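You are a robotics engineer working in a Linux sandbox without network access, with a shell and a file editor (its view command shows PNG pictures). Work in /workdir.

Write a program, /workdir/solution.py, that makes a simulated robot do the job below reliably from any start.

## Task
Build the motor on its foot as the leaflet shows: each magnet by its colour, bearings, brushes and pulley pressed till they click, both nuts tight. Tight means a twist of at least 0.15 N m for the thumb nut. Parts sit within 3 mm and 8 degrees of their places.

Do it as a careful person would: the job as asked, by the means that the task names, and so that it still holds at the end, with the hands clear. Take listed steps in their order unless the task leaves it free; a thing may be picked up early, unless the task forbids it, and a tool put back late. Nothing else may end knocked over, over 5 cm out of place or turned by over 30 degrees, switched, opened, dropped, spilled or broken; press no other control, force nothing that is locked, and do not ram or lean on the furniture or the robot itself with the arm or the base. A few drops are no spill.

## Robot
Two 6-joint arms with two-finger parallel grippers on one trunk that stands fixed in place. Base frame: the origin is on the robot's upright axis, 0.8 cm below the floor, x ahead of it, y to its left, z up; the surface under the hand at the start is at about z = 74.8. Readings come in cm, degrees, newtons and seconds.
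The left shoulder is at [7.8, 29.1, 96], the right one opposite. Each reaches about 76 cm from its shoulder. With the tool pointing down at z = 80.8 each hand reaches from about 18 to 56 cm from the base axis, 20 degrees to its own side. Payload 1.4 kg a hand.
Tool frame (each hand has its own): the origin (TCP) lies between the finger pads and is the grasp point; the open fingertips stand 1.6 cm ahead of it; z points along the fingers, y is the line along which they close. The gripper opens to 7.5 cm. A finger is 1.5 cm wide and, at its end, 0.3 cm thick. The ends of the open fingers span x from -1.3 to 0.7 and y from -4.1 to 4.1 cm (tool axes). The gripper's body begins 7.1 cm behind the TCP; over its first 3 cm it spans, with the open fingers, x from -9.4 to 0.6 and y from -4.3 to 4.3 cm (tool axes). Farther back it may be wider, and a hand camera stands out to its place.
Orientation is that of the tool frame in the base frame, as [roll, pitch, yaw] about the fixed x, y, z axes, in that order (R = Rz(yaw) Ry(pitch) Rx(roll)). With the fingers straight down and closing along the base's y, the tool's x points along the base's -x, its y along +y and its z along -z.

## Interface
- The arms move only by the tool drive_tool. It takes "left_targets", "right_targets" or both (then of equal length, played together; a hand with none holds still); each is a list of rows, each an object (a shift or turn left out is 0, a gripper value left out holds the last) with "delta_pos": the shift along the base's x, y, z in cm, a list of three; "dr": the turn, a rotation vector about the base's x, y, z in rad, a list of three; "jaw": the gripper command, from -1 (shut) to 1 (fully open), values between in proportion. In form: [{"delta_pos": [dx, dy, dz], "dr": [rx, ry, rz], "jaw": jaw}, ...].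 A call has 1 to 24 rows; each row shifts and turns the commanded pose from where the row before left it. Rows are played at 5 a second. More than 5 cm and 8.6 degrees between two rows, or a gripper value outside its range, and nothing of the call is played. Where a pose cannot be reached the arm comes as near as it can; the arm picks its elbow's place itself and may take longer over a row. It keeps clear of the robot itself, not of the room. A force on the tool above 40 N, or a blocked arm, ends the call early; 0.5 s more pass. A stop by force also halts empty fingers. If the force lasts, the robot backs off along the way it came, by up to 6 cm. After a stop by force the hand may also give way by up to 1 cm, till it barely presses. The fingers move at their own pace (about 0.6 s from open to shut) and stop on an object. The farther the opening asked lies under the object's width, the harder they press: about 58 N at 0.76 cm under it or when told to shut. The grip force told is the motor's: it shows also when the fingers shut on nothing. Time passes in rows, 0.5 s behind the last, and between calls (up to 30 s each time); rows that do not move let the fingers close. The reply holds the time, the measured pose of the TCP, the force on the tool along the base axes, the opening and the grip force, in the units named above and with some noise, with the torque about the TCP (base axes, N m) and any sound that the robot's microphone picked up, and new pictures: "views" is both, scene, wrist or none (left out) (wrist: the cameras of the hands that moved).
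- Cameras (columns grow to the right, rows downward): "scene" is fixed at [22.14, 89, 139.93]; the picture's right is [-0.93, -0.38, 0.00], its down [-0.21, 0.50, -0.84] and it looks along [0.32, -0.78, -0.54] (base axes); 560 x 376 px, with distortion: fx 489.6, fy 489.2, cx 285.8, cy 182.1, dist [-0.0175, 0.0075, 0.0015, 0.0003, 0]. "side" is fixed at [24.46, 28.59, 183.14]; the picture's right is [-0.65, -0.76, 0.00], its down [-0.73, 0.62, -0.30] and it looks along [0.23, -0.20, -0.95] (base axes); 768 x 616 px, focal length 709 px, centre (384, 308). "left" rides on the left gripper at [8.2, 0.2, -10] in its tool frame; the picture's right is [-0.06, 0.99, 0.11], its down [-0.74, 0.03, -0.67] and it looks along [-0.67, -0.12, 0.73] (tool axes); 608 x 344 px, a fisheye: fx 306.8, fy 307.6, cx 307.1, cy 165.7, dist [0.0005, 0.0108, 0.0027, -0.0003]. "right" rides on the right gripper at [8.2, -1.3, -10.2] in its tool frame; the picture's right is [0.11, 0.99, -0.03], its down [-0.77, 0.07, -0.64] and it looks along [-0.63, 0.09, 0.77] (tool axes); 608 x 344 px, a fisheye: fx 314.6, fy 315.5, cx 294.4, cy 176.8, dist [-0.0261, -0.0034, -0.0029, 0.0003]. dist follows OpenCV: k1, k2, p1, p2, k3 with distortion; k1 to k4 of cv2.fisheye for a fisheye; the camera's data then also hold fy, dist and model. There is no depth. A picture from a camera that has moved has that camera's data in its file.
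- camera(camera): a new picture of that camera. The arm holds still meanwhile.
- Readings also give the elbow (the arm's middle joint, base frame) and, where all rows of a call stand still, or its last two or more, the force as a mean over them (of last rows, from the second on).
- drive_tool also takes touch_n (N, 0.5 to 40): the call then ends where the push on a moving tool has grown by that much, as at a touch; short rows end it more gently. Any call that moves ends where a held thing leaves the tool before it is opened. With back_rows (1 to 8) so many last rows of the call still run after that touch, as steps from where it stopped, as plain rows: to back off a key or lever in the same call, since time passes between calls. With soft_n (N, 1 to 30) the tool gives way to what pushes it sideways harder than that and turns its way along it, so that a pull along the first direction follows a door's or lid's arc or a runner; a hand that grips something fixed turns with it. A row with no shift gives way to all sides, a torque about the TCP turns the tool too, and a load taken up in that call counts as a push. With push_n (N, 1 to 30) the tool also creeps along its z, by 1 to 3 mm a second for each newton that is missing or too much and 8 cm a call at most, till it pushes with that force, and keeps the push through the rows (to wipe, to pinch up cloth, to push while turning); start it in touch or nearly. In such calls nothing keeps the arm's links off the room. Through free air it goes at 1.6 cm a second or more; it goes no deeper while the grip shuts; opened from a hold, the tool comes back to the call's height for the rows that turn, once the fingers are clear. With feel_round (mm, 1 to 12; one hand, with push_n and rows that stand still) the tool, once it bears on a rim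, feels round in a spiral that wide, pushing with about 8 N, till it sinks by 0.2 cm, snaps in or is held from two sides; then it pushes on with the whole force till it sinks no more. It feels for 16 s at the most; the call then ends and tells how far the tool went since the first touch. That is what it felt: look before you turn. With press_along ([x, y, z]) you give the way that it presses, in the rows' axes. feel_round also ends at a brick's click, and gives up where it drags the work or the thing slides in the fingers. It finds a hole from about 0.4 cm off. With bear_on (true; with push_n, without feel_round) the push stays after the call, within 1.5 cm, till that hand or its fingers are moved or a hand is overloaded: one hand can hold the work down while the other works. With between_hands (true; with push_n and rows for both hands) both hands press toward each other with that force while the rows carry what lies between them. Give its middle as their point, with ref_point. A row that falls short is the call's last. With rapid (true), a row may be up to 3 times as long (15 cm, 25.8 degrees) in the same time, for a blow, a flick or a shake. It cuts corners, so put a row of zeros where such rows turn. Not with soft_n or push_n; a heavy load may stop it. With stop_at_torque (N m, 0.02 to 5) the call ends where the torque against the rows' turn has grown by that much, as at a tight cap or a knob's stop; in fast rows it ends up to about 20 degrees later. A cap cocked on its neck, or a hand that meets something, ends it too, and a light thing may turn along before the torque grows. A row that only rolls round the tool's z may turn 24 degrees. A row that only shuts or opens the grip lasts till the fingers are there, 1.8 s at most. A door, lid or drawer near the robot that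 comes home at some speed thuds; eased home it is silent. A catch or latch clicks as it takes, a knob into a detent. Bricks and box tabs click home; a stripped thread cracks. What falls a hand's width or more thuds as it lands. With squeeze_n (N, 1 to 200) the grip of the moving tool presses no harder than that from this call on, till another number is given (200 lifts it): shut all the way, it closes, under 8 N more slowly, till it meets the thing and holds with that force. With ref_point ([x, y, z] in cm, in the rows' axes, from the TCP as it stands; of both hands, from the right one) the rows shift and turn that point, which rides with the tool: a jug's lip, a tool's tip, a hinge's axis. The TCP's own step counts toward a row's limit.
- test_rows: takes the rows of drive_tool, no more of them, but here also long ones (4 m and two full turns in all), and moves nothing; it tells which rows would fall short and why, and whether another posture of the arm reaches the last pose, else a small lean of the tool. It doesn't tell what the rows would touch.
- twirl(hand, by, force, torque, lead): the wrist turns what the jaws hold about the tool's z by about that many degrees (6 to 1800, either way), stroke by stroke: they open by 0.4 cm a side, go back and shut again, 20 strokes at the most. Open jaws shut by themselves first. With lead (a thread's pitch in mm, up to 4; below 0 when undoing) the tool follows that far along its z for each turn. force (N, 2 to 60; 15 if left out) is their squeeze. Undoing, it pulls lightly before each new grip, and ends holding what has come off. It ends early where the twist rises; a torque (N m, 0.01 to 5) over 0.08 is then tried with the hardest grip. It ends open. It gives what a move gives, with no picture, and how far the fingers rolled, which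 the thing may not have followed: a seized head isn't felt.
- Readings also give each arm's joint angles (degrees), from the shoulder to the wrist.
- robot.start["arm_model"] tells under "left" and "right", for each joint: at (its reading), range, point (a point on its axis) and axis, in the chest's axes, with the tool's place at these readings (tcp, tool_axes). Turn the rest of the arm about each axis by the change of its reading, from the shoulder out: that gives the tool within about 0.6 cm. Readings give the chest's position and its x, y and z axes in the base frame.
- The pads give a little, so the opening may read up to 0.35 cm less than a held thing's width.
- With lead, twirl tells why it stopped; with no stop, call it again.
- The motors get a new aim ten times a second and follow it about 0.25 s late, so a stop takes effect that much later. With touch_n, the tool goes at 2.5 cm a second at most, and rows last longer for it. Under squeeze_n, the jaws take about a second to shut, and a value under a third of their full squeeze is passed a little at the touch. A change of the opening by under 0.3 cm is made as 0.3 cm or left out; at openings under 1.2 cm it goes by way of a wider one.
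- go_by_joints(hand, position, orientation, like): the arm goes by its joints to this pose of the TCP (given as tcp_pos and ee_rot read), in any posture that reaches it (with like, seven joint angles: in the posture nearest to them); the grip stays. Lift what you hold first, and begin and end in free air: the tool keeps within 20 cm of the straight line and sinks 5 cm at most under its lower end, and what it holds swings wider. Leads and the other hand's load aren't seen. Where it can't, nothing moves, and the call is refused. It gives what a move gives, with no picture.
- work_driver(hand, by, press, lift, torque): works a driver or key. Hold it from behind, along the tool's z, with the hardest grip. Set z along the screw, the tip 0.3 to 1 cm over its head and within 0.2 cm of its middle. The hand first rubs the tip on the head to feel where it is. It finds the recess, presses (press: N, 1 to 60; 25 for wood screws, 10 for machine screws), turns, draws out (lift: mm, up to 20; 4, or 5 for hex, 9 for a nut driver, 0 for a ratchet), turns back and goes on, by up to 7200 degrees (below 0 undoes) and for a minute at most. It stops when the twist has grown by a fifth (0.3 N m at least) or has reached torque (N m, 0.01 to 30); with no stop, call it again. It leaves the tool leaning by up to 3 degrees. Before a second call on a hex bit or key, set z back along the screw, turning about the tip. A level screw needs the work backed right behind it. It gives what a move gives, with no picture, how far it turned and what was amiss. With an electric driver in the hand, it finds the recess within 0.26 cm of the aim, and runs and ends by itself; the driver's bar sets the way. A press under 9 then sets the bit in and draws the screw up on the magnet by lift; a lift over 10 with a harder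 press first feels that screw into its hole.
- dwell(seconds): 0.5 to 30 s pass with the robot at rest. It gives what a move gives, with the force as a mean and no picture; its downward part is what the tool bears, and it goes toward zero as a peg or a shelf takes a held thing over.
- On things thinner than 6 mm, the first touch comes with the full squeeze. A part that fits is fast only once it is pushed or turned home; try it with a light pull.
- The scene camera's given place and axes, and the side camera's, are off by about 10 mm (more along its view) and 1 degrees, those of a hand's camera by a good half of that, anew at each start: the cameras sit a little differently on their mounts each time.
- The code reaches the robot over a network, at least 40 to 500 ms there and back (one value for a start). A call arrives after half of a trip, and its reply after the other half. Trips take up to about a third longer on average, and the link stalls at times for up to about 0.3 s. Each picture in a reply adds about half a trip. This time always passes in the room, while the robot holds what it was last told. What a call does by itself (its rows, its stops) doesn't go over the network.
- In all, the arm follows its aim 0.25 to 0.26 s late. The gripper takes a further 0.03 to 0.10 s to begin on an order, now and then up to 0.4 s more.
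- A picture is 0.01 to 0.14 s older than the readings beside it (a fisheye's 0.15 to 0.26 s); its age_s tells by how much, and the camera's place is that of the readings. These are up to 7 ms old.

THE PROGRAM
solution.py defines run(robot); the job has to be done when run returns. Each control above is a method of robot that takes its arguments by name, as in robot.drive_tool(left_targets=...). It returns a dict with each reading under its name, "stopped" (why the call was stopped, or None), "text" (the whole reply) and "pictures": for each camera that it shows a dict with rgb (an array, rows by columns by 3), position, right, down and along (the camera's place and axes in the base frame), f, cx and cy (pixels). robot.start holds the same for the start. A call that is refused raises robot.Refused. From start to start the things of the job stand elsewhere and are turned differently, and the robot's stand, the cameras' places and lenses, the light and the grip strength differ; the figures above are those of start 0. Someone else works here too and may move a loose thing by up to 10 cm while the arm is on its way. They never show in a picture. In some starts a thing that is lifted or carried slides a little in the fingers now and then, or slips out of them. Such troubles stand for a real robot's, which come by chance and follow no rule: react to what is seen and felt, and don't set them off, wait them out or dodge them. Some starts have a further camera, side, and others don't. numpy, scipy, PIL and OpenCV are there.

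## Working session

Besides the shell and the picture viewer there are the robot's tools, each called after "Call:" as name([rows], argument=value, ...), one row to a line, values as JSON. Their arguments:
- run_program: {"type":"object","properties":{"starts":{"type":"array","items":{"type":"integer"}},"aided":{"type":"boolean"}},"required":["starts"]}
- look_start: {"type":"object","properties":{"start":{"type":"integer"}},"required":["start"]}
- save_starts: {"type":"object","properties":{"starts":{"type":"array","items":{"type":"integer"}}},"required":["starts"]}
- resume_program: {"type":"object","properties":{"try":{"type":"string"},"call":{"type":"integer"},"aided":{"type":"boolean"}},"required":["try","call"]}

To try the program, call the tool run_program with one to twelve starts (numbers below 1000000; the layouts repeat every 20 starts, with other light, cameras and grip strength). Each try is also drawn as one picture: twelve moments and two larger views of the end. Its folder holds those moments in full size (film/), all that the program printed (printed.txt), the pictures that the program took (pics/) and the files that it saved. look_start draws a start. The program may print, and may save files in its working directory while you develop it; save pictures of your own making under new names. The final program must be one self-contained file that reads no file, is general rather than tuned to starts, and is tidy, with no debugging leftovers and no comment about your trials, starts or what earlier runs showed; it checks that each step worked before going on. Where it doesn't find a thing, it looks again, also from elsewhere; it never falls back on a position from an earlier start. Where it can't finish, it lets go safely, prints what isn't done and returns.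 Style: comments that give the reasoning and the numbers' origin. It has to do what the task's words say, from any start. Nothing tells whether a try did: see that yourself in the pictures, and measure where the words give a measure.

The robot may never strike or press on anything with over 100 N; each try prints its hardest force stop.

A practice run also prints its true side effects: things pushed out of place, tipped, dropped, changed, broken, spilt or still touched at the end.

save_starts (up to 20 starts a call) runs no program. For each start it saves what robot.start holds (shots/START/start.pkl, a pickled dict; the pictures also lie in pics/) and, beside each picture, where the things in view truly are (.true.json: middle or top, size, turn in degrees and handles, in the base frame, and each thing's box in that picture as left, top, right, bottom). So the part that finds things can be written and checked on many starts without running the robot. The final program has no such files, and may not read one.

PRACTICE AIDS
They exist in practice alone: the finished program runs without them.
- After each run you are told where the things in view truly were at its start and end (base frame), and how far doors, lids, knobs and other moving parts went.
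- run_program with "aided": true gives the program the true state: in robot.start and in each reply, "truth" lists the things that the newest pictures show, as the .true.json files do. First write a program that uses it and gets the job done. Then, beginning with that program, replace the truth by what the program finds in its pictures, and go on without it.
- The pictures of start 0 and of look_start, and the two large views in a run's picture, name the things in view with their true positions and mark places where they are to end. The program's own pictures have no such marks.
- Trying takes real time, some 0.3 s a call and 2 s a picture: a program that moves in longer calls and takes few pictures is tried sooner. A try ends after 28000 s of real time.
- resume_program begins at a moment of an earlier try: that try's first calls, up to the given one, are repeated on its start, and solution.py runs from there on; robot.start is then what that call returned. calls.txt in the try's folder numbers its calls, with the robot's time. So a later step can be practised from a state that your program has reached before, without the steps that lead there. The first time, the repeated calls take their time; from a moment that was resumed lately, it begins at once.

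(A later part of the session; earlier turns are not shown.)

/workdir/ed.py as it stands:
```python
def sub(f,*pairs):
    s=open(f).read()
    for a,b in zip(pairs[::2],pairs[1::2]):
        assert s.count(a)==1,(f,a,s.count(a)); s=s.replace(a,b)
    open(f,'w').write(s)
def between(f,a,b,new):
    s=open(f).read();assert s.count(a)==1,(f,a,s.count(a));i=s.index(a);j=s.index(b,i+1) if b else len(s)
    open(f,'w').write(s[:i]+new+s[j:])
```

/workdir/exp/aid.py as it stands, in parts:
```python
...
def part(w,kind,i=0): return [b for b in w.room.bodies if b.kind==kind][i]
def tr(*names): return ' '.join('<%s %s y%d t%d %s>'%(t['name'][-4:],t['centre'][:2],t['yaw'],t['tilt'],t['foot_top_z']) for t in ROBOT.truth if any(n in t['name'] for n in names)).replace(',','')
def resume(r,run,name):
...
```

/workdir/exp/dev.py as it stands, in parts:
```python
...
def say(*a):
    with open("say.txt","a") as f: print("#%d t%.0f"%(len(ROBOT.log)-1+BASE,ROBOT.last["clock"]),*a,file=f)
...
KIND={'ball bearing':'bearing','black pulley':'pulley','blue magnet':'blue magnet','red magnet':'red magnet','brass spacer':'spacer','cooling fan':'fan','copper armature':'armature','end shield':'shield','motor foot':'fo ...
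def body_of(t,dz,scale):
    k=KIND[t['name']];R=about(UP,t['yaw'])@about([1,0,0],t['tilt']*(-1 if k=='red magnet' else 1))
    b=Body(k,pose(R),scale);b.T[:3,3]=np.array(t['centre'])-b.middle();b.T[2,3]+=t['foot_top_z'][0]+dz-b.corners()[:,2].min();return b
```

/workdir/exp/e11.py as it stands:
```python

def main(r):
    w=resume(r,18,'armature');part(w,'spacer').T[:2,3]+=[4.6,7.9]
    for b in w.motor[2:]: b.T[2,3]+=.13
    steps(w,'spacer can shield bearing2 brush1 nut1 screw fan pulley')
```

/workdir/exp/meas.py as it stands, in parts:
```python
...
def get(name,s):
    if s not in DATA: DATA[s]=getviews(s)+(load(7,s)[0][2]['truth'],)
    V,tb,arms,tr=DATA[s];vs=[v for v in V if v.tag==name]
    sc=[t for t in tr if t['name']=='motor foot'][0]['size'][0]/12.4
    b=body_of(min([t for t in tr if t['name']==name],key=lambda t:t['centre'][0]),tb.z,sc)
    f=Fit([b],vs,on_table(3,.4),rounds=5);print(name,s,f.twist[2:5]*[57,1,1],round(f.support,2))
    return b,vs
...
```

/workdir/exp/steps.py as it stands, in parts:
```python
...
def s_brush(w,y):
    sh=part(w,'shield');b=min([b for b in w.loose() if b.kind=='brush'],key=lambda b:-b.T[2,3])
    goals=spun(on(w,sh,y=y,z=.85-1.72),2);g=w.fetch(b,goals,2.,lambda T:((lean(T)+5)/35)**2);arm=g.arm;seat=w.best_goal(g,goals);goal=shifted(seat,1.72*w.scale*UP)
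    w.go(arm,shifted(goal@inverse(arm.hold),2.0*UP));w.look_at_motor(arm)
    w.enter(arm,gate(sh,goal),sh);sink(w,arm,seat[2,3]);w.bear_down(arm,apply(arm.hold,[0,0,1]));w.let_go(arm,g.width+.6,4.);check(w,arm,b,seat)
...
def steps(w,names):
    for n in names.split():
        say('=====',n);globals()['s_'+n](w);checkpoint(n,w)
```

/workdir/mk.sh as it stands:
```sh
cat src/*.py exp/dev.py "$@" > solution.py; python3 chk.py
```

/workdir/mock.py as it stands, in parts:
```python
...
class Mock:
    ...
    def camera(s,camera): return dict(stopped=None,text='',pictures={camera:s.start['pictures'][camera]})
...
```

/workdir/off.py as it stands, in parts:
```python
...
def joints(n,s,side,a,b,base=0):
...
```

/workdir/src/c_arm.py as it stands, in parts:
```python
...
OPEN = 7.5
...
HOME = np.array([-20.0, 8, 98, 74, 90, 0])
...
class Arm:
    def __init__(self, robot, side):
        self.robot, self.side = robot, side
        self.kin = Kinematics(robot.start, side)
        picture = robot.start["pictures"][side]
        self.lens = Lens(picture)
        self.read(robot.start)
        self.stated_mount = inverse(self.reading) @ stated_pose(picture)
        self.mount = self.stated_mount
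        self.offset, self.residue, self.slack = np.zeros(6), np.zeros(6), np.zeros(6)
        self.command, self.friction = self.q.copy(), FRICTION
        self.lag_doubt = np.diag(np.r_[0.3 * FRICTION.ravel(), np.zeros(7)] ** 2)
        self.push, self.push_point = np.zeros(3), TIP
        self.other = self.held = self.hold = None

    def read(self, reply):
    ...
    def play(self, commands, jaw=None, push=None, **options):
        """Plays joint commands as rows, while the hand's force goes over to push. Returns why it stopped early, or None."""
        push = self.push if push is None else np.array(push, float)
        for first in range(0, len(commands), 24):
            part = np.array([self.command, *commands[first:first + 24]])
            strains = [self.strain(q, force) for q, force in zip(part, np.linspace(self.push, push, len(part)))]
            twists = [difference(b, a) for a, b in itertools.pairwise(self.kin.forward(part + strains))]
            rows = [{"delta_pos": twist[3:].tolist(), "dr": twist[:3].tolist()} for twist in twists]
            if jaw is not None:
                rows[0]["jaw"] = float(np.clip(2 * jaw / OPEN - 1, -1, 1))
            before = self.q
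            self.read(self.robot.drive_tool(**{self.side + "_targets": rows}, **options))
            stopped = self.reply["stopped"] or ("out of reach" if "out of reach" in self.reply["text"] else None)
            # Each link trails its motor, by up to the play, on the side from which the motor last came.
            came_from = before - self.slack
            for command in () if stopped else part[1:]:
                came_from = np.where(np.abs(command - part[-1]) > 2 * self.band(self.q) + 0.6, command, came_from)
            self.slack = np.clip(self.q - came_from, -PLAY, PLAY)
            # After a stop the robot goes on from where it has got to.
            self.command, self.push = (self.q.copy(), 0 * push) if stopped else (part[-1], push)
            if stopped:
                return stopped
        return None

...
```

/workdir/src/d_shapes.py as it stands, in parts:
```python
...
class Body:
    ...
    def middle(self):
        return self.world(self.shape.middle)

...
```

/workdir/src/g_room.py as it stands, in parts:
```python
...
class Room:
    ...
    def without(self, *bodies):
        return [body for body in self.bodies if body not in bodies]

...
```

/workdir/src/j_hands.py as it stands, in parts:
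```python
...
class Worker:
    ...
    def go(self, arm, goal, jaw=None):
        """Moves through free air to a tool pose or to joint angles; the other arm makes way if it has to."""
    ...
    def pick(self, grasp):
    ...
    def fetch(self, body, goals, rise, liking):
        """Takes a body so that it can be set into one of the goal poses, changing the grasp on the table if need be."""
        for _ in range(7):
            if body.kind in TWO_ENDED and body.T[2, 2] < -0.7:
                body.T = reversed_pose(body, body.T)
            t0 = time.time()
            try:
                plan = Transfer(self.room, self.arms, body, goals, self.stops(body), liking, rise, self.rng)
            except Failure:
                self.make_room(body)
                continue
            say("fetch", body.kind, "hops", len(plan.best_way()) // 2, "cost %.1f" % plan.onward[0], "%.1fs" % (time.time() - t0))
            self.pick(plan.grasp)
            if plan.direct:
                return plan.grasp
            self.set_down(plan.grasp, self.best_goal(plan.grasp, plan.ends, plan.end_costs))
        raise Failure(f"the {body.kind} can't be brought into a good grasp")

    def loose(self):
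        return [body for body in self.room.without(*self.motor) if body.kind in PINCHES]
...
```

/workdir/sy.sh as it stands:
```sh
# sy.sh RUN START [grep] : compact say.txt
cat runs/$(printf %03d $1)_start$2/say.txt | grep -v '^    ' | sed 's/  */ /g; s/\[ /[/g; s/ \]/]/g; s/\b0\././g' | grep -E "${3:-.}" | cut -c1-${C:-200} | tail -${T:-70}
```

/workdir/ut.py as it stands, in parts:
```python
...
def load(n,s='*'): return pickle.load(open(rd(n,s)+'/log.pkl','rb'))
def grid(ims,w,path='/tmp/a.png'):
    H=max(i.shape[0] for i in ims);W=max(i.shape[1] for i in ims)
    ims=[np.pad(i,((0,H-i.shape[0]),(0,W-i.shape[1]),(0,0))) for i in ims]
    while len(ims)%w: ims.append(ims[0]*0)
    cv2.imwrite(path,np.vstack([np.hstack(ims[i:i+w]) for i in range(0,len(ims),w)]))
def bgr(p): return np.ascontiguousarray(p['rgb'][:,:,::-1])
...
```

Call:
resume_program(try="018_start12", call=540, aided=true)

```text
start 12: the program ran to its end; ended at 964 s after 3 calls; force stops 0; side effects: none; picture: runs/019_start12/film.png
truly, at the start (base frame, cm): motor foot middle [62.0, 12.2, 78.1], turned -15.0 degrees; copper armature middle [48.2, -7.1, 78.7], turned -7.0 degrees; brass spacer middle [33.2, 22.8, 74.0], turned -59.0 degrees; steel motor can middle [51.3, 36.7, 76.5], turned -94.0 degrees; end shield middle [42.6, 24.3, 74.3], turned -167.0 degrees; cooling fan middle [50.7, 2.4, 74.6], turned 53.0 degrees; ball bearing middle [54.3, -17.4, 74.0], turned 156.0 degrees; red magnet middle [57.0, 0.6, 74.4], turned -17.0 degrees; blue magnet middle [68.2, 30.1, 74.4], turned 62.0 degrees; ball bearing middle [48.4, -22.0, 74.0], turned -19.0 degrees; yellow carbon brush middle [63.0, -8.0, 74.6], turned 72.0 degrees; yellow carbon brush middle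 [65.0, -16.8, 75.7], turned 100.0 degrees; thumb nut middle [44.6, 14.2, 74.3], turned -162.0 degrees; thumb nut middle [37.3, 37.2, 74.3], turned -146.0 degrees; black pulley middle [39.7, -12.2, 74.3], turned -104.0 degrees; parts block middle [64.0, -12.3, 74.8], turned -77.0 degrees
truly, at the end (base frame, cm): motor foot middle [38.0, 1.2, 78.1], turned -117.0 degrees; copper armature middle [38.0, 1.2, 80.4], turned 72.0 degrees; brass spacer middle [33.2, 22.8, 74.0], turned -59.0 degrees; steel motor can middle [38.4, -21.6, 76.5], turned 177.0 degrees; end shield middle [42.6, 24.3, 74.3], turned -167.0 degrees; cooling fan middle [50.7, 2.4, 74.6], turned 53.0 degrees; ball bearing middle [54.3, -17.4, 74.0], turned 156.0 degrees; red magnet middle [36.6, 1.9, 77.2], turned 61.0 degrees; blue magnet middle [39.5, 0.5, 77.3], turned -118.0 degrees; yellow carbon brush middle [63.0, -8.0, 74.6], turned 72.0 degrees; yellow carbon brush middle [65.0, -16.8, 75.7], turned 100.0 degrees; thumb nut middle [44.6, 14.2, 74.3], turned -162.0 degrees; thumb nut middle [37.3, 37.2, 74.3], turned -146.0 degrees; black pulley middle [39.7, -12.2, 74.3], turned -104.0 degrees; parts block middle [64.0, -12.3, 74.8], turned -77.0 degrees
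CRASH Failure("the spacer isn't where it was")
```

```bash
cd /workdir && sh sy.sh 19 12 '^#|Fail|Err' | grep -v 'refit\|CHECKPOINT'
```

```text
#540 t953 ===== spacer
#540 t953 fetch spacer hops 1 cost 2.9 1.1s
#543 t963 pick spacer left lean 8 open 3.3 [-. -.06 .34 .] sup .02
#543 t963 Traceback (most recent call last):
<run_path>.Failure: the spacer isn't where it was
```

```bash
cd /workdir && export OMP_NUM_THREADS=1 && python3 - <<'E'
from ed import *
sub('src/j_hands.py','''            self.pick(plan.grasp)
''','''            try:
                self.pick(plan.grasp)
            except Failure as failure:
                say("FAILURE", failure)
                self.find_again(body, plan.grasp.arm)
                continue
''')
open('exp/aid.py','a').write('''
def find_again(w,b,arm):
    for a in w.arms: w.go(a,HOME,OPEN)
    ts=[t for c in('scene','left','right') for t in w.robot.camera(camera=c)['truth'] if KIND.get(t['name'])==b.kind and not any(np.linalg.norm((o.middle()-t['centre'])[:2])<1 for o in w.room.without(b) if o.kind==b.kind)]
    t=min(ts,key=lambda t:np.linalg.norm(b.middle()-t['centre']));b.T=body_of(t,w.table.z-t['foot_top_z'][0],w.scale).T;say('found again',t)
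Worker.find_again=find_again
''')
sub('exp/e11.py',";part(w,'spacer').T[:2,3]+=[4.6,7.9]","")
sub('exp/steps.py',"key=lambda b:-b.T[2,3])","key=lambda b:-b.T[2,2])")
E
sh mk.sh exp/aid.py exp/steps.py exp/e11.py
```

```text
(no output)
```

Call:
resume_program(try="018_start12", call=540, aided=true)

```text
start 12: the program ran to its end; ended at 2431 s after 799 calls; force stops 0; side effects: the hand isn't clear of mo armature; picture: runs/020_start12/film.png
truly, at the start (base frame, cm): motor foot middle [62.0, 12.2, 78.1], turned -15.0 degrees; copper armature middle [48.2, -7.1, 78.7], turned -7.0 degrees; brass spacer middle [33.2, 22.8, 74.0], turned -59.0 degrees; steel motor can middle [51.3, 36.7, 76.5], turned -94.0 degrees; end shield middle [42.6, 24.3, 74.3], turned -167.0 degrees; cooling fan middle [50.7, 2.4, 74.6], turned 53.0 degrees; ball bearing middle [54.3, -17.4, 74.0], turned 156.0 degrees; red magnet middle [57.0, 0.6, 74.4], turned -17.0 degrees; blue magnet middle [68.2, 30.1, 74.4], turned 62.0 degrees; ball bearing middle [48.4, -22.0, 74.0], turned -19.0 degrees; yellow carbon brush middle [63.0, -8.0, 74.6], turned 72.0 degrees; yellow carbon brush middle [65.0, -16.8, 75.7], turned 100.0 degrees; thumb nut middle [44.6, 14.2, 74.3], turned -162.0 degrees; thumb nut middle [37.3, 37.2, 74.3], turned -146.0 degrees; black pulley middle [39.7, -12.2, 74.3], turned -104.0 degrees; parts block middle [64.0, -12.3, 74.8], turned -77.0 degrees
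truly, at the end (base frame, cm): motor foot middle [37.1, -0.8, 78.1], turned -145.0 degrees; copper armature middle [37.1, -0.9, 80.4], turned 44.0 degrees; steel motor can middle [37.1, -0.8, 78.0], turned 118.0 degrees; end shield middle [37.1, -0.9, 81.9], turned 36.0 degrees; cooling fan middle [36.8, 5.2, 74.7], turned 0.0 degrees; ball bearing middle [37.1, -0.9, 82.6], turned 102.0 degrees; red magnet middle [36.1, 0.4, 77.2], turned 35.0 degrees; yellow carbon brush middle [63.0, -8.0, 74.6], turned 71.0 degrees; yellow carbon brush middle [36.0, 0.6, 81.9], turned 34.0 degrees; thumb nut middle [44.6, 14.2, 74.3], turned -162.0 degrees; thumb nut middle [34.2, -2.9, 82.2], turned 129.0 degrees; black pulley middle [37.9, 0.5, 83.5], turned -66.0 degrees; parts block middle [63.9, -12.3, 74.8], turned -78.0 degrees
```

```bash
cd /workdir && sh sy.sh 20 12 '^#|Fail|Err' | grep -v 'refit\|CHECKPOINT'
```

```text
#1115 t2008 back [-.17 .18 .24] [-.02 -.04 -.02]
#1117 t2014 turn -40 None extra -.10 tip [3.9 .07 9.21] .08 1.91
#1118 t2019 turn -40 None extra -.29 tip [3.9 .06 9.27] .08 1.91
#1119 t2023 turn -40 None extra -.04 tip [3.95 .06 9.29] .14 1.91
#1120 t2028 turn -40 None extra -.24 tip [3.96 .07 9.24] .11 1.91
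#1122 t2029 motor moved [.03 -.01 -.02] sup .43
#1122 t2029 <foot [37.9 1.1] y-118 t0 [73.6 82.5]> < nut [44.6 14.2] y-162 t0 [73.6 74.9]> < nut [36.2 -2.1] y17 t0 [81.7 82.9]>
#1123 t2029 nut [3.9 . 8.64] .4480891892538368
#1142 t2062 back [-.03 .13 .04] [-.04 .04 -.06]
#1144 t2068 turn -40 None extra -.14 tip [3.95 .13 9.24] .08 1.88
#1145 t2073 turn -40 None extra .02 tip [3.97 .06 9.28] .11 1.88
#1146 t2078 turn -40 None extra -.31 tip [4.02 .05 9.27] .11 1.88
#1147 t2082 turn -40 None extra .05 tip [3.92 .04 9.25] .15 1.88
#1149 t2084 motor moved [.07 .01 -.] sup .43
#1149 t2084 <foot [37.9 1.1] y-118 t0 [73.6 82.5]> < nut [44.6 14.2] y-162 t0 [73.6 74.9]> < nut [36.2 -2.1] y-144 t0 [81.7 82.9]>
#1150 t2084 nut [3.9 -. 8.56] .44179875606822455
#1161 t2108 back [-.16 .1 .04] [-.01 .01 .05]
#1163 t2115 turn -40 None extra -.16 tip [3.91 .04 8.96] .11 1.91
#1164 t2119 turn -40 None extra -.14 tip [3.9 .02 9.03] .1 1.91
#1165 t2124 turn -40 None extra -.37 tip [3.86 .1 9.04] .1 1.91
#1166 t2128 turn -40 None extra -.53 tip [3.91 .14 9.] .08 1.91
#1168 t2130 motor moved [.67 -.04 .] sup .39
#1168 t2130 <foot [37.9 1.1] y-118 t0 [73.6 82.5]> < nut [44.6 14.2] y-162 t0 [73.6 74.9]> < nut [36.2 -2.1] y58 t0 [81.6 82.8]>
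#1169 t2130 nut [3.9 -. 8.5] .56069794196201
#1179 t2154 back [-.3 .03 -.01] [-.02 .02 -.03]
#1181 t2160 turn -40 None extra .02 tip [3.92 .04 9.11] .11 1.91
#1182 t2164 turn -40 None extra .26 tip [3.95 -. 9.18] .12 1.91
#1183 t2169 turn -40 None extra .06 tip [3.95 -.03 9.17] .18 1.91
#1184 t2173 turn -40 None extra .28 tip [3.72 -.02 9.13] .14 1.91
#1186 t2175 motor moved [-.08 .01 -.03] sup .30
#1186 t2175 <foot [37.9 1.1] y-118 t0 [73.6 82.5]> < nut [44.6 14.2] y-162 t0 [73.6 74.9]> < nut [36.2 -2.1] y-101 t0 [81.6 82.8]>
#1187 t2175 nut [3.9 -. 8.49] .3946533127309039
#1195 t2196 back [-.21 .02 .1] [-.03 .07 -.08]
#1197 t2202 turn -40 None extra .22 tip [3.93 .03 9.15] .16 1.91
#1198 t2207 turn -40 None extra .40 tip [3.96 -.01 9.21] .11 1.91
#1199 t2212 turn -40 None extra .66 tip [3.91 -.01 9.23] .23 1.91
#1200 t2216 turn -40 None extra 1.07 tip [3.84 -.01 9.16] .25 1.91
#1202 t2218 motor moved [-.28 .04 .02] sup .31
#1202 t2218 <foot [37.8 1.1] y-118 t0 [73.6 82.5]> < nut [44.6 14.2] y-162 t0 [73.6 74.9]> < nut [36.2 -2.1] y114 t0 [81.6 82.8]>
#1203 t2218 nut [3.9 -. 8.55] .494293000307359
#1204 t2226 TEXT ['heard: pop'] ['heard']
#1219 t2248 back [-.18 .07 .12] [-. .03 -.01]
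#1223 t2252 CHECK nut [3.76 .32 8.82] [1.61 1.87 .14] sup .16 <foot [38.0 .1] y-135 t16 [73.5 85.9]> < nut [44.6 14.2] y-162 t0 [73.6 74.9]> < nut [36.6 -2.2] y124 t16 [83.5 85.4]>
#1223 t2252 ===== fan
#1223 t2252 fetch fan hops 1 cost 3.8 .5s
#1225 t2262 TEXT ['heard: snap'] ['heard']
#1226 t2262 pick fan left lean 14 open 6.4 [-. -.04 .06 -.01] sup .59
#1241 t2287 motor moved [-.04 .04 -.02] sup .08
#1242 t2287 armature [-1.37 .59 . . . .02] sup .38 [.44 1.36]
#1242 t2287 weight .1 hold change [.08 -.35 -.03 -.04 -. .04] sup .45 398 [.25 .24 .16 .1 .11 .07]
#1261 t2311 aimed 2 [-.01 -.01 .] h .49 [1.92 -.91 1.55]
#1263 t2314 enter (0, 0) at [-.13 .04 -.41]]>
#1265 t2318 sunk to 2.6314812153597984 < fan [38.1 1.1] y44 t1 [84.8 86.7]>
#1269 t2323 CHECK fan [.13 -.25 9.06] [2.01 -.33 .01] sup .09 <foot [37.1 -.8] y-145 t0 [73.6 82.5]> < fan [36.8 5.2] y0 t14 [73.1 76.4]>
#1269 t2323 ===== pulley
#1269 t2323 fetch pulley hops 1 cost 3.1 .6s
#1272 t2336 pick pulley right lean 11 open 4.0 [-.02 -.07 -.02 -.01] sup .60
#1286 t2360 motor moved [-.11 -.05 -.08] sup .11
#1288 t2366 armature [2.84 1.27 . . -.01 .01] sup .17 [1.71 -1.48]
#1288 t2366 weight .1 hold change [.26 -1.83 -.03 -.09 -.01 .08] sup .48 89 [.54 .53 .69 .13 .14 .14]
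#1320 t2401 aimed 3 [-.04 -. .] h .44 [-3.05 -3.18 .07]
#1322 t2404 enter (0, 0) at [-.2 -.16 -.79]]>
#1324 t2407 sunk to -.29541033261813254 <lley [37.9 .5] y-67 t4 [83.7 85.2]>
#1334 t2423 press 32 [-.2 .6 24.9] [-.15 -.17 -1.64]
#1339 t2429 CHECK pulley [-.1 .2 11.54] [-1.33 .14 .02] sup .13 <foot [37.1 -.8] y-145 t0 [73.6 82.5]> <lley [37.9 .5] y-66 t30 [82.2 84.8]>
```

```bash
cd /workdir && T=400 C=150 sh sy.sh 20 12 '^#|Fail|Err' | grep -v 'refit\|turn -\|back \[\|motor moved\|fetch\|=====\|pick \| nut \[3.9' | sed 's/<foot[^>]*> //; s/< nut \[44.6[^>]*> //; s/ t[0-9]* / /' | head -78
```

```text
#543 FAILURE the spacer isn't where it was
#548 found again {'name': 'brass spacer', 'centre': [37.8, 30.7, 74.0], 'size': [1.5, 1.5, .7], 'yaw': -62.0, 'tilt': 0, 'foot_top_z': [73.6, 74.
#566 armature [.06 .39 . -.06 .02 -.12] sup .48 [-.37 .13]
#566 weight .1 hold change [.08 -4.99 . -.07 .04 .02] sup .53 44 [.76 .79 .69 .2 .18 .24]
#585 aimed 3 [.04 -.02 .] h .44 [.3 -.57 .]
#587 enter (0, 0) at [-.07 .08 -.55]]>
#589 sunk to .07631985953580056 <acer [38.0 1.1] y-138 t5 [80.1 80.9]>
#593 CHECK spacer [.05 -.04 6.88] [-.12 -.56 .04] sup .41 <acer [38.0 1.1] y-138 t0 [80.1 80.8]>
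#593 CHECKPOINT spacer
#622 weight 1.8 hold change [.25 -.12 -.19 -.02 -.03 .04] sup .54 286 [.1 .1 .66 .07 .07 .06]
#645 aimed 2 [-. .02 .] h .40 [-.15 -.05 -.]
#647 enter (0, 0) at [-.22 -.19 -.77]]>
#649 sunk to .002574530760938387 < can [38.0 1.2] y146 t1 [75.1 81.0]>
#653 CHECK can [.07 -.02 1.44] [-.34 .21 -.56] sup .61 < can [38.0 1.1] y146 t0 [75.1 80.9]>
#653 CHECKPOINT can
#674 armature [.28 .62 . .01 -.01 .01] sup .62 [.25 -.15]
#674 weight .6 hold change [-.25 -.24 .08 . .01 .01] sup .42 361 [.29 .28 .14 .17 .92 .97]
#682 aimed 1 [.01 -.01 .] h .46 [-.28 -.14 .02]
#684 enter (0, 0) at [-.18 .18 -1.02]]>
#688 weight .7 hold change [-.07 .01 .01 -.05 . .07] sup .46 433 [.24 .24 .13 .05 .1 .08]
#705 aimed 2 [-.03 -. .] h .48 [-.35 .08 -.29]
#707 enter (0, 0) at [.01 .04 -.75]]>
#709 sunk to .004428610538724342 <ield [38.0 1.2] y62 t2 [80.9 82.3]>
#713 CHECK shield [-.09 -.01 7.73] [-.18 -.41 -.49] sup .54 <ield [38.0 1.2] y62 t0 [80.9 82.1]>
#713 CHECKPOINT shield
#729 armature [-.15 -.4 . .01 -.01 .01] sup .52 [-.15 -.01]
#729 weight .1 hold change [.36 -3.85 -.09 -.08 -.02 .04] sup .49 119 [.58 .59 .69 .13 .11 .16]
#773 aimed 4 [-. . .] h .53 [.14 .38 .]
#775 enter (0, 0) at [-.13 -.1 -.83]]>
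#777 sunk to .13231629835544823 <ring [37.9 1.0] y132 t6 [81.9 82.8]>
#779 <ring [38.0 1.2] y131 t0 [81.8 82.5]>
#795 touch at [.3 .29 .04]
#801 TEXT ['heard: snap'] ['heard']
#801 press 20 [-2.9 -3. 16.4] [.04 -.01 -.25]
#805 CHECK bearing [-.04 -.06 8.62] [1.3 1.12 .01] sup .45 <ring [38.0 1.1] y131 t0 [81.7 82.4]>
#805 CHECKPOINT bearing2
#838 weight .1 hold change [.38 -.37 -.06 -.28 .04 .28] sup .56 82 [.49 .69 .6 .18 .16 .17]
#855 aimed 3 [-. .01 .] h .42 [.39 -.25 -1.63]
#857 enter (0, 0) at [-.12 -.17 -.84]]>
#859 sunk to .18676984273722042 <rush [63.0 -8.0] y71 t90 [74.2 75.0]> <rush [36.4 1.9] y61 t1 [80.2 83.0]>
#865 TEXT ['heard: snap'] ['heard']
#865 press 20 [-1.3 -1.7 17.4] [-.17 -.03 -.33]
#870 CHECK brush [.06 -1.95 6.9] [-.28 -.41 -1.13] sup .65 <rush [63.0 -8.0] y71 t90 [74.2 75.0]> <rush [
#870 CHECKPOINT brush1
#882 stroke .0 -160.0
#891 weight .1 hold change [.08 5.2 .01 .04 . .] sup .60 47 [.62 .73 .69 .27 .13 .39]
#898 aimed 1 [. -. .] h .44 [-1.8 1.54 .01]
#900 enter (0, 0) at [-.07 .05 -.48]]>
#900 CHECKPOINT nut1
#906 < nut [36.2 -2.0] y7 t0 [82.0 83.2]>
#925 < nut [36.2 -2.0] y-148 t0 [82.0 83.2]>
#950 < nut [36.2 -2.0] y54 t0 [81.9 83.1]>
#977 < nut [36.2 -2.1] y-106 t0 [81.9 83.1]>
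#994 < nut [36.1 -2.1] y95 t0 [81.9 83.1]>
#1022 < nut [36.1 -2.1] y-62 t0 [81.8 83.0]>
#1039 < nut [36.1 -2.1] y138 t0 [81.8 83.0]>
#1066 < nut [36.1 -2.1] y-24 t0 [81.8 83.0]>
#1095 < nut [36.2 -2.1] y178 t0 [81.7 82.9]>
#1122 < nut [36.2 -2.1] y17 t0 [81.7 82.9]>
#1149 < nut [36.2 -2.1] y-144 t0 [81.7 82.9]>
#1168 < nut [36.2 -2.1] y58 t0 [81.6 82.8]>
#1186 < nut [36.2 -2.1] y-101 t0 [81.6 82.8]>
#1202 < nut [36.2 -2.1] y114 t0 [81.6 82.8]>
#1204 TEXT ['heard: pop'] ['heard']
#1223 CHECK nut [3.76 .32 8.82] [1.61 1.87 .14] sup .16 < nut [36
#1223 CHECKPOINT screw
#1225 TEXT ['heard: snap'] ['heard']
#1242 armature [-1.37 .59 . . . .02] sup .38 [.44 1.36]
#1242 weight .1 hold change [.08 -.35 -.03 -.04 -. .04] sup .45 398 [.25 .24 .16 .1 .11 .07]
#1261 aimed 2 [-.01 -.01 .] h .49 [1.92 -.91 1.55]
#1263 enter (0, 0) at [-.13 .04 -.41]]>
#1265 sunk to 2.6314812153597984 < fan [38.1 1.1] y44 t1 [84.8 86.7]>
#1269 CHECK fan [.13 -.25 9.06] [2.01 -.33 .01] sup .09 < fan [36.8 5.2] y0 t14 [73.1 76.4]>
#1269 CHECKPOINT fan
#1288 armature [2.84 1.27 . . -.01 .01] sup .17 [1.71 -1.48]
#1288 weight .1 hold change [.26 -1.83 -.03 -.09 -.01 .08] sup .48 89 [.54 .53 .69 .13 .14 .14]
#1320 aimed 3 [-.04 -. .] h .44 [-3.05 -3.18 .07]
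#1322 enter (0, 0) at [-.2 -.16 -.79]]>
```

```bash
cd /workdir && export OMP_NUM_THREADS=1; python3 - <<'E'
exec(open('off.py').read())
L=load(20,12);ims=[]
for i in (870,1187,1203,1205,1223,1226):
    n,k,o=L[i-540]
    if n=='camera': print(i,' '.join('<%s %s y%d t%d %s>'%(t['name'][-5:],t['centre'][:2],t['yaw'],t['tilt'],t['foot_top_z']) for t in o['truth'] if np.hypot(t['centre'][0]-38,t['centre'][1]-1)<5).replace(',',''))
for i in (1203,1205): ims.append(bgr(list(L[i-540][2]['pictures'].values())[0]))
grid(ims,2)
print('wall',sum(o['wall'] for n,k,o in L[1:] if n=='camera'),sum(o['wall'] for n,k,o in L[1:] if n!='camera'),sum(n=='camera' for n,k,o in L))
X=np.array([[1,len(list(k.values())[0]),o['wall']] for n,k,o in L[1:] if n=='drive_tool']);print(np.linalg.lstsq(X[:,:2],X[:,2])[0],(X[:,1]==1).sum(),len(X))
side=list(L[1204-540][1])[0][:-8];joints(20,12,side,1200,1208,540)
E
```

```text
870 < foot [38.0 1.2] y-117 t0 [73.6 82.5]> <ature [38.0 1.1] y72 t0 [75.3 85.5]> <pacer [38.0 1.2] y-138 t0 [80.1 80.8]> <r can [38.0 1.1] y146 t0 [75.1 80.9]> <hield [38.0 1.1] y63 t0 [80.9 82.1]> <aring [38.0 1.1] y132 t0 [81.7 82.4]> <agnet [36.6 1.9] y62 t180 [75.1 79.2]> <agnet [39.4 0.4] y-115 t0 [75.3 79.4]> <brush [36.3 1.9] y61 t0 [80.1 82.9]>
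1187 < foot [37.9 1.1] y-118 t0 [73.6 82.5]> <ature [37.8 1.0] y71 t1 [75.3 85.5]> <pacer [37.9 1.1] y-138 t1 [80.1 80.8]> <r can [37.8 1.1] y145 t0 [75.1 80.9]> <hield [37.8 1.1] y63 t7 [80.7 82.9]> <aring [37.8 1.0] y132 t7 [81.8 82.9]> <agnet [36.4 1.8] y61 t180 [75.1 79.2]> <agnet [39.3 0.4] y-116 t0 [75.3 79.4]> <brush [36.2 1.9] y61 t7 [80.4 83.2]> <b nut [36.2 -2.1] y-101 t0 [81.6 82.8]>
1203 < foot [37.8 1.1] y-118 t0 [73.6 82.5]> <ature [37.8 1.0] y72 t2 [75.3 85.6]> <pacer [37.8 1.0] y-138 t2 [80.0 80.9]> <r can [37.8 1.1] y145 t0 [75.1 80.9]> <hield [37.8 1.0] y63 t10 [80.6 83.3]> <aring [37.8 0.9] y132 t10 [81.9 83.1]> <agnet [36.4 1.8] y61 t180 [75.1 79.2]> <agnet [39.2 0.4] y-116 t0 [75.3 79.4]> <brush [36.2 1.8] y61 t10 [80.5 83.4]> <b nut [36.2 -2.1] y114 t0 [81.6 82.8]>
1223 < foot [38.0 0.1] y-135 t16 [73.5 85.9]> <ature [38.6 0.2] y53 t15 [76.2 87.6]> <pacer [38.6 0.1] y-157 t15 [81.4 82.6]> <r can [38.0 0.1] y126 t16 [75.8 83.4]> <hield [39.0 0.2] y44 t10 [82.2 84.7]> <aring [39.2 0.2] y110 t13 [83.5 84.9]> <agnet [36.7 1.2] y44 t164 [76.5 81.6]> <agnet [38.9 -1.1] y-134 t17 [76.1 81.2]> <brush [37.8 1.5] y42 t10 [82.3 85.2]> <b nut [36.6 -2.2] y124 t16 [83.5 85.4]>
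1226 < foot [37.1 -0.8] y-145 t0 [73.6 82.5]> <ature [37.1 -0.8] y43 t1 [75.3 85.5]> <pacer [37.1 -0.8] y-168 t1 [80.0 80.8]> <r can [37.1 -0.8] y118 t0 [75.1 80.9]> <hield [37.1 -0.8] y36 t10 [80.6 83.3]> <aring [37.0 -0.9] y103 t5 [82.2 83.2]> <agnet [36.1 0.4] y35 t180 [75.1 79.2]> <agnet [38.1 -2.1] y-145 t0 [75.1 79.2]> <brush [36.0 0.6] y34 t10 [80.5 83.4]>Traceback (most recent call last):
  File "<stdin>", line 6, in <module>
IndexError: list index out of range
```

```bash
cd /workdir && ls && wc -l src/*.py exp/*.py *.py *.sh
```

```text
cam.py
chk.py
ed.py
exp
mk.sh
mk2.sh
mock.py
off.py
pics
runs
shots
solution.py
src
start0
sy.sh
tr.py
ut.py
   151 src/a_geom.py
    55 src/b_view.py
   198 src/c_arm.py
   232 src/d_shapes.py
   264 src/e_table.py
   164 src/f_fit.py
   135 src/g_room.py
   207 src/h_grasp.py
    57 src/i_watch.py
   250 src/j_hands.py
   104 src/k_fitter.py
    34 exp/aid.py
   104 exp/ba1.py
    27 exp/ba2.py
    38 exp/ba3.py
    79 exp/base.py
    44 exp/dev.py
    46 exp/dims.py
    11 exp/e1.py
    25 exp/e10.py
     5 exp/e11.py
    31 exp/e2.py
    32 exp/e3.py
    33 exp/e4.py
    53 exp/e5.py
    17 exp/e6.py
    20 exp/e7.py
     7 exp/e8.py
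    22 exp/e9.py
    33 exp/fing1.py
    54 exp/fing2.py
    62 exp/fing3.py
    29 exp/meas.py
    31 exp/mockx.py
    41 exp/off7.py
    47 exp/shapefit.py
   101 exp/steps.py
    18 exp/t1.py
    11 exp/t2.py
    16 exp/t3.py
    21 exp/t4.py
    22 exp/t5.py
     2 exp/tmpmask.py
    19 cam.py
    10 chk.py
     8 ed.py
    54 mock.py
    36 off.py
  2001 solution.py
    16 tr.py
    35 ut.py
     1 mk.sh
     2 mk2.sh
     2 sy.sh
  5117 total
```

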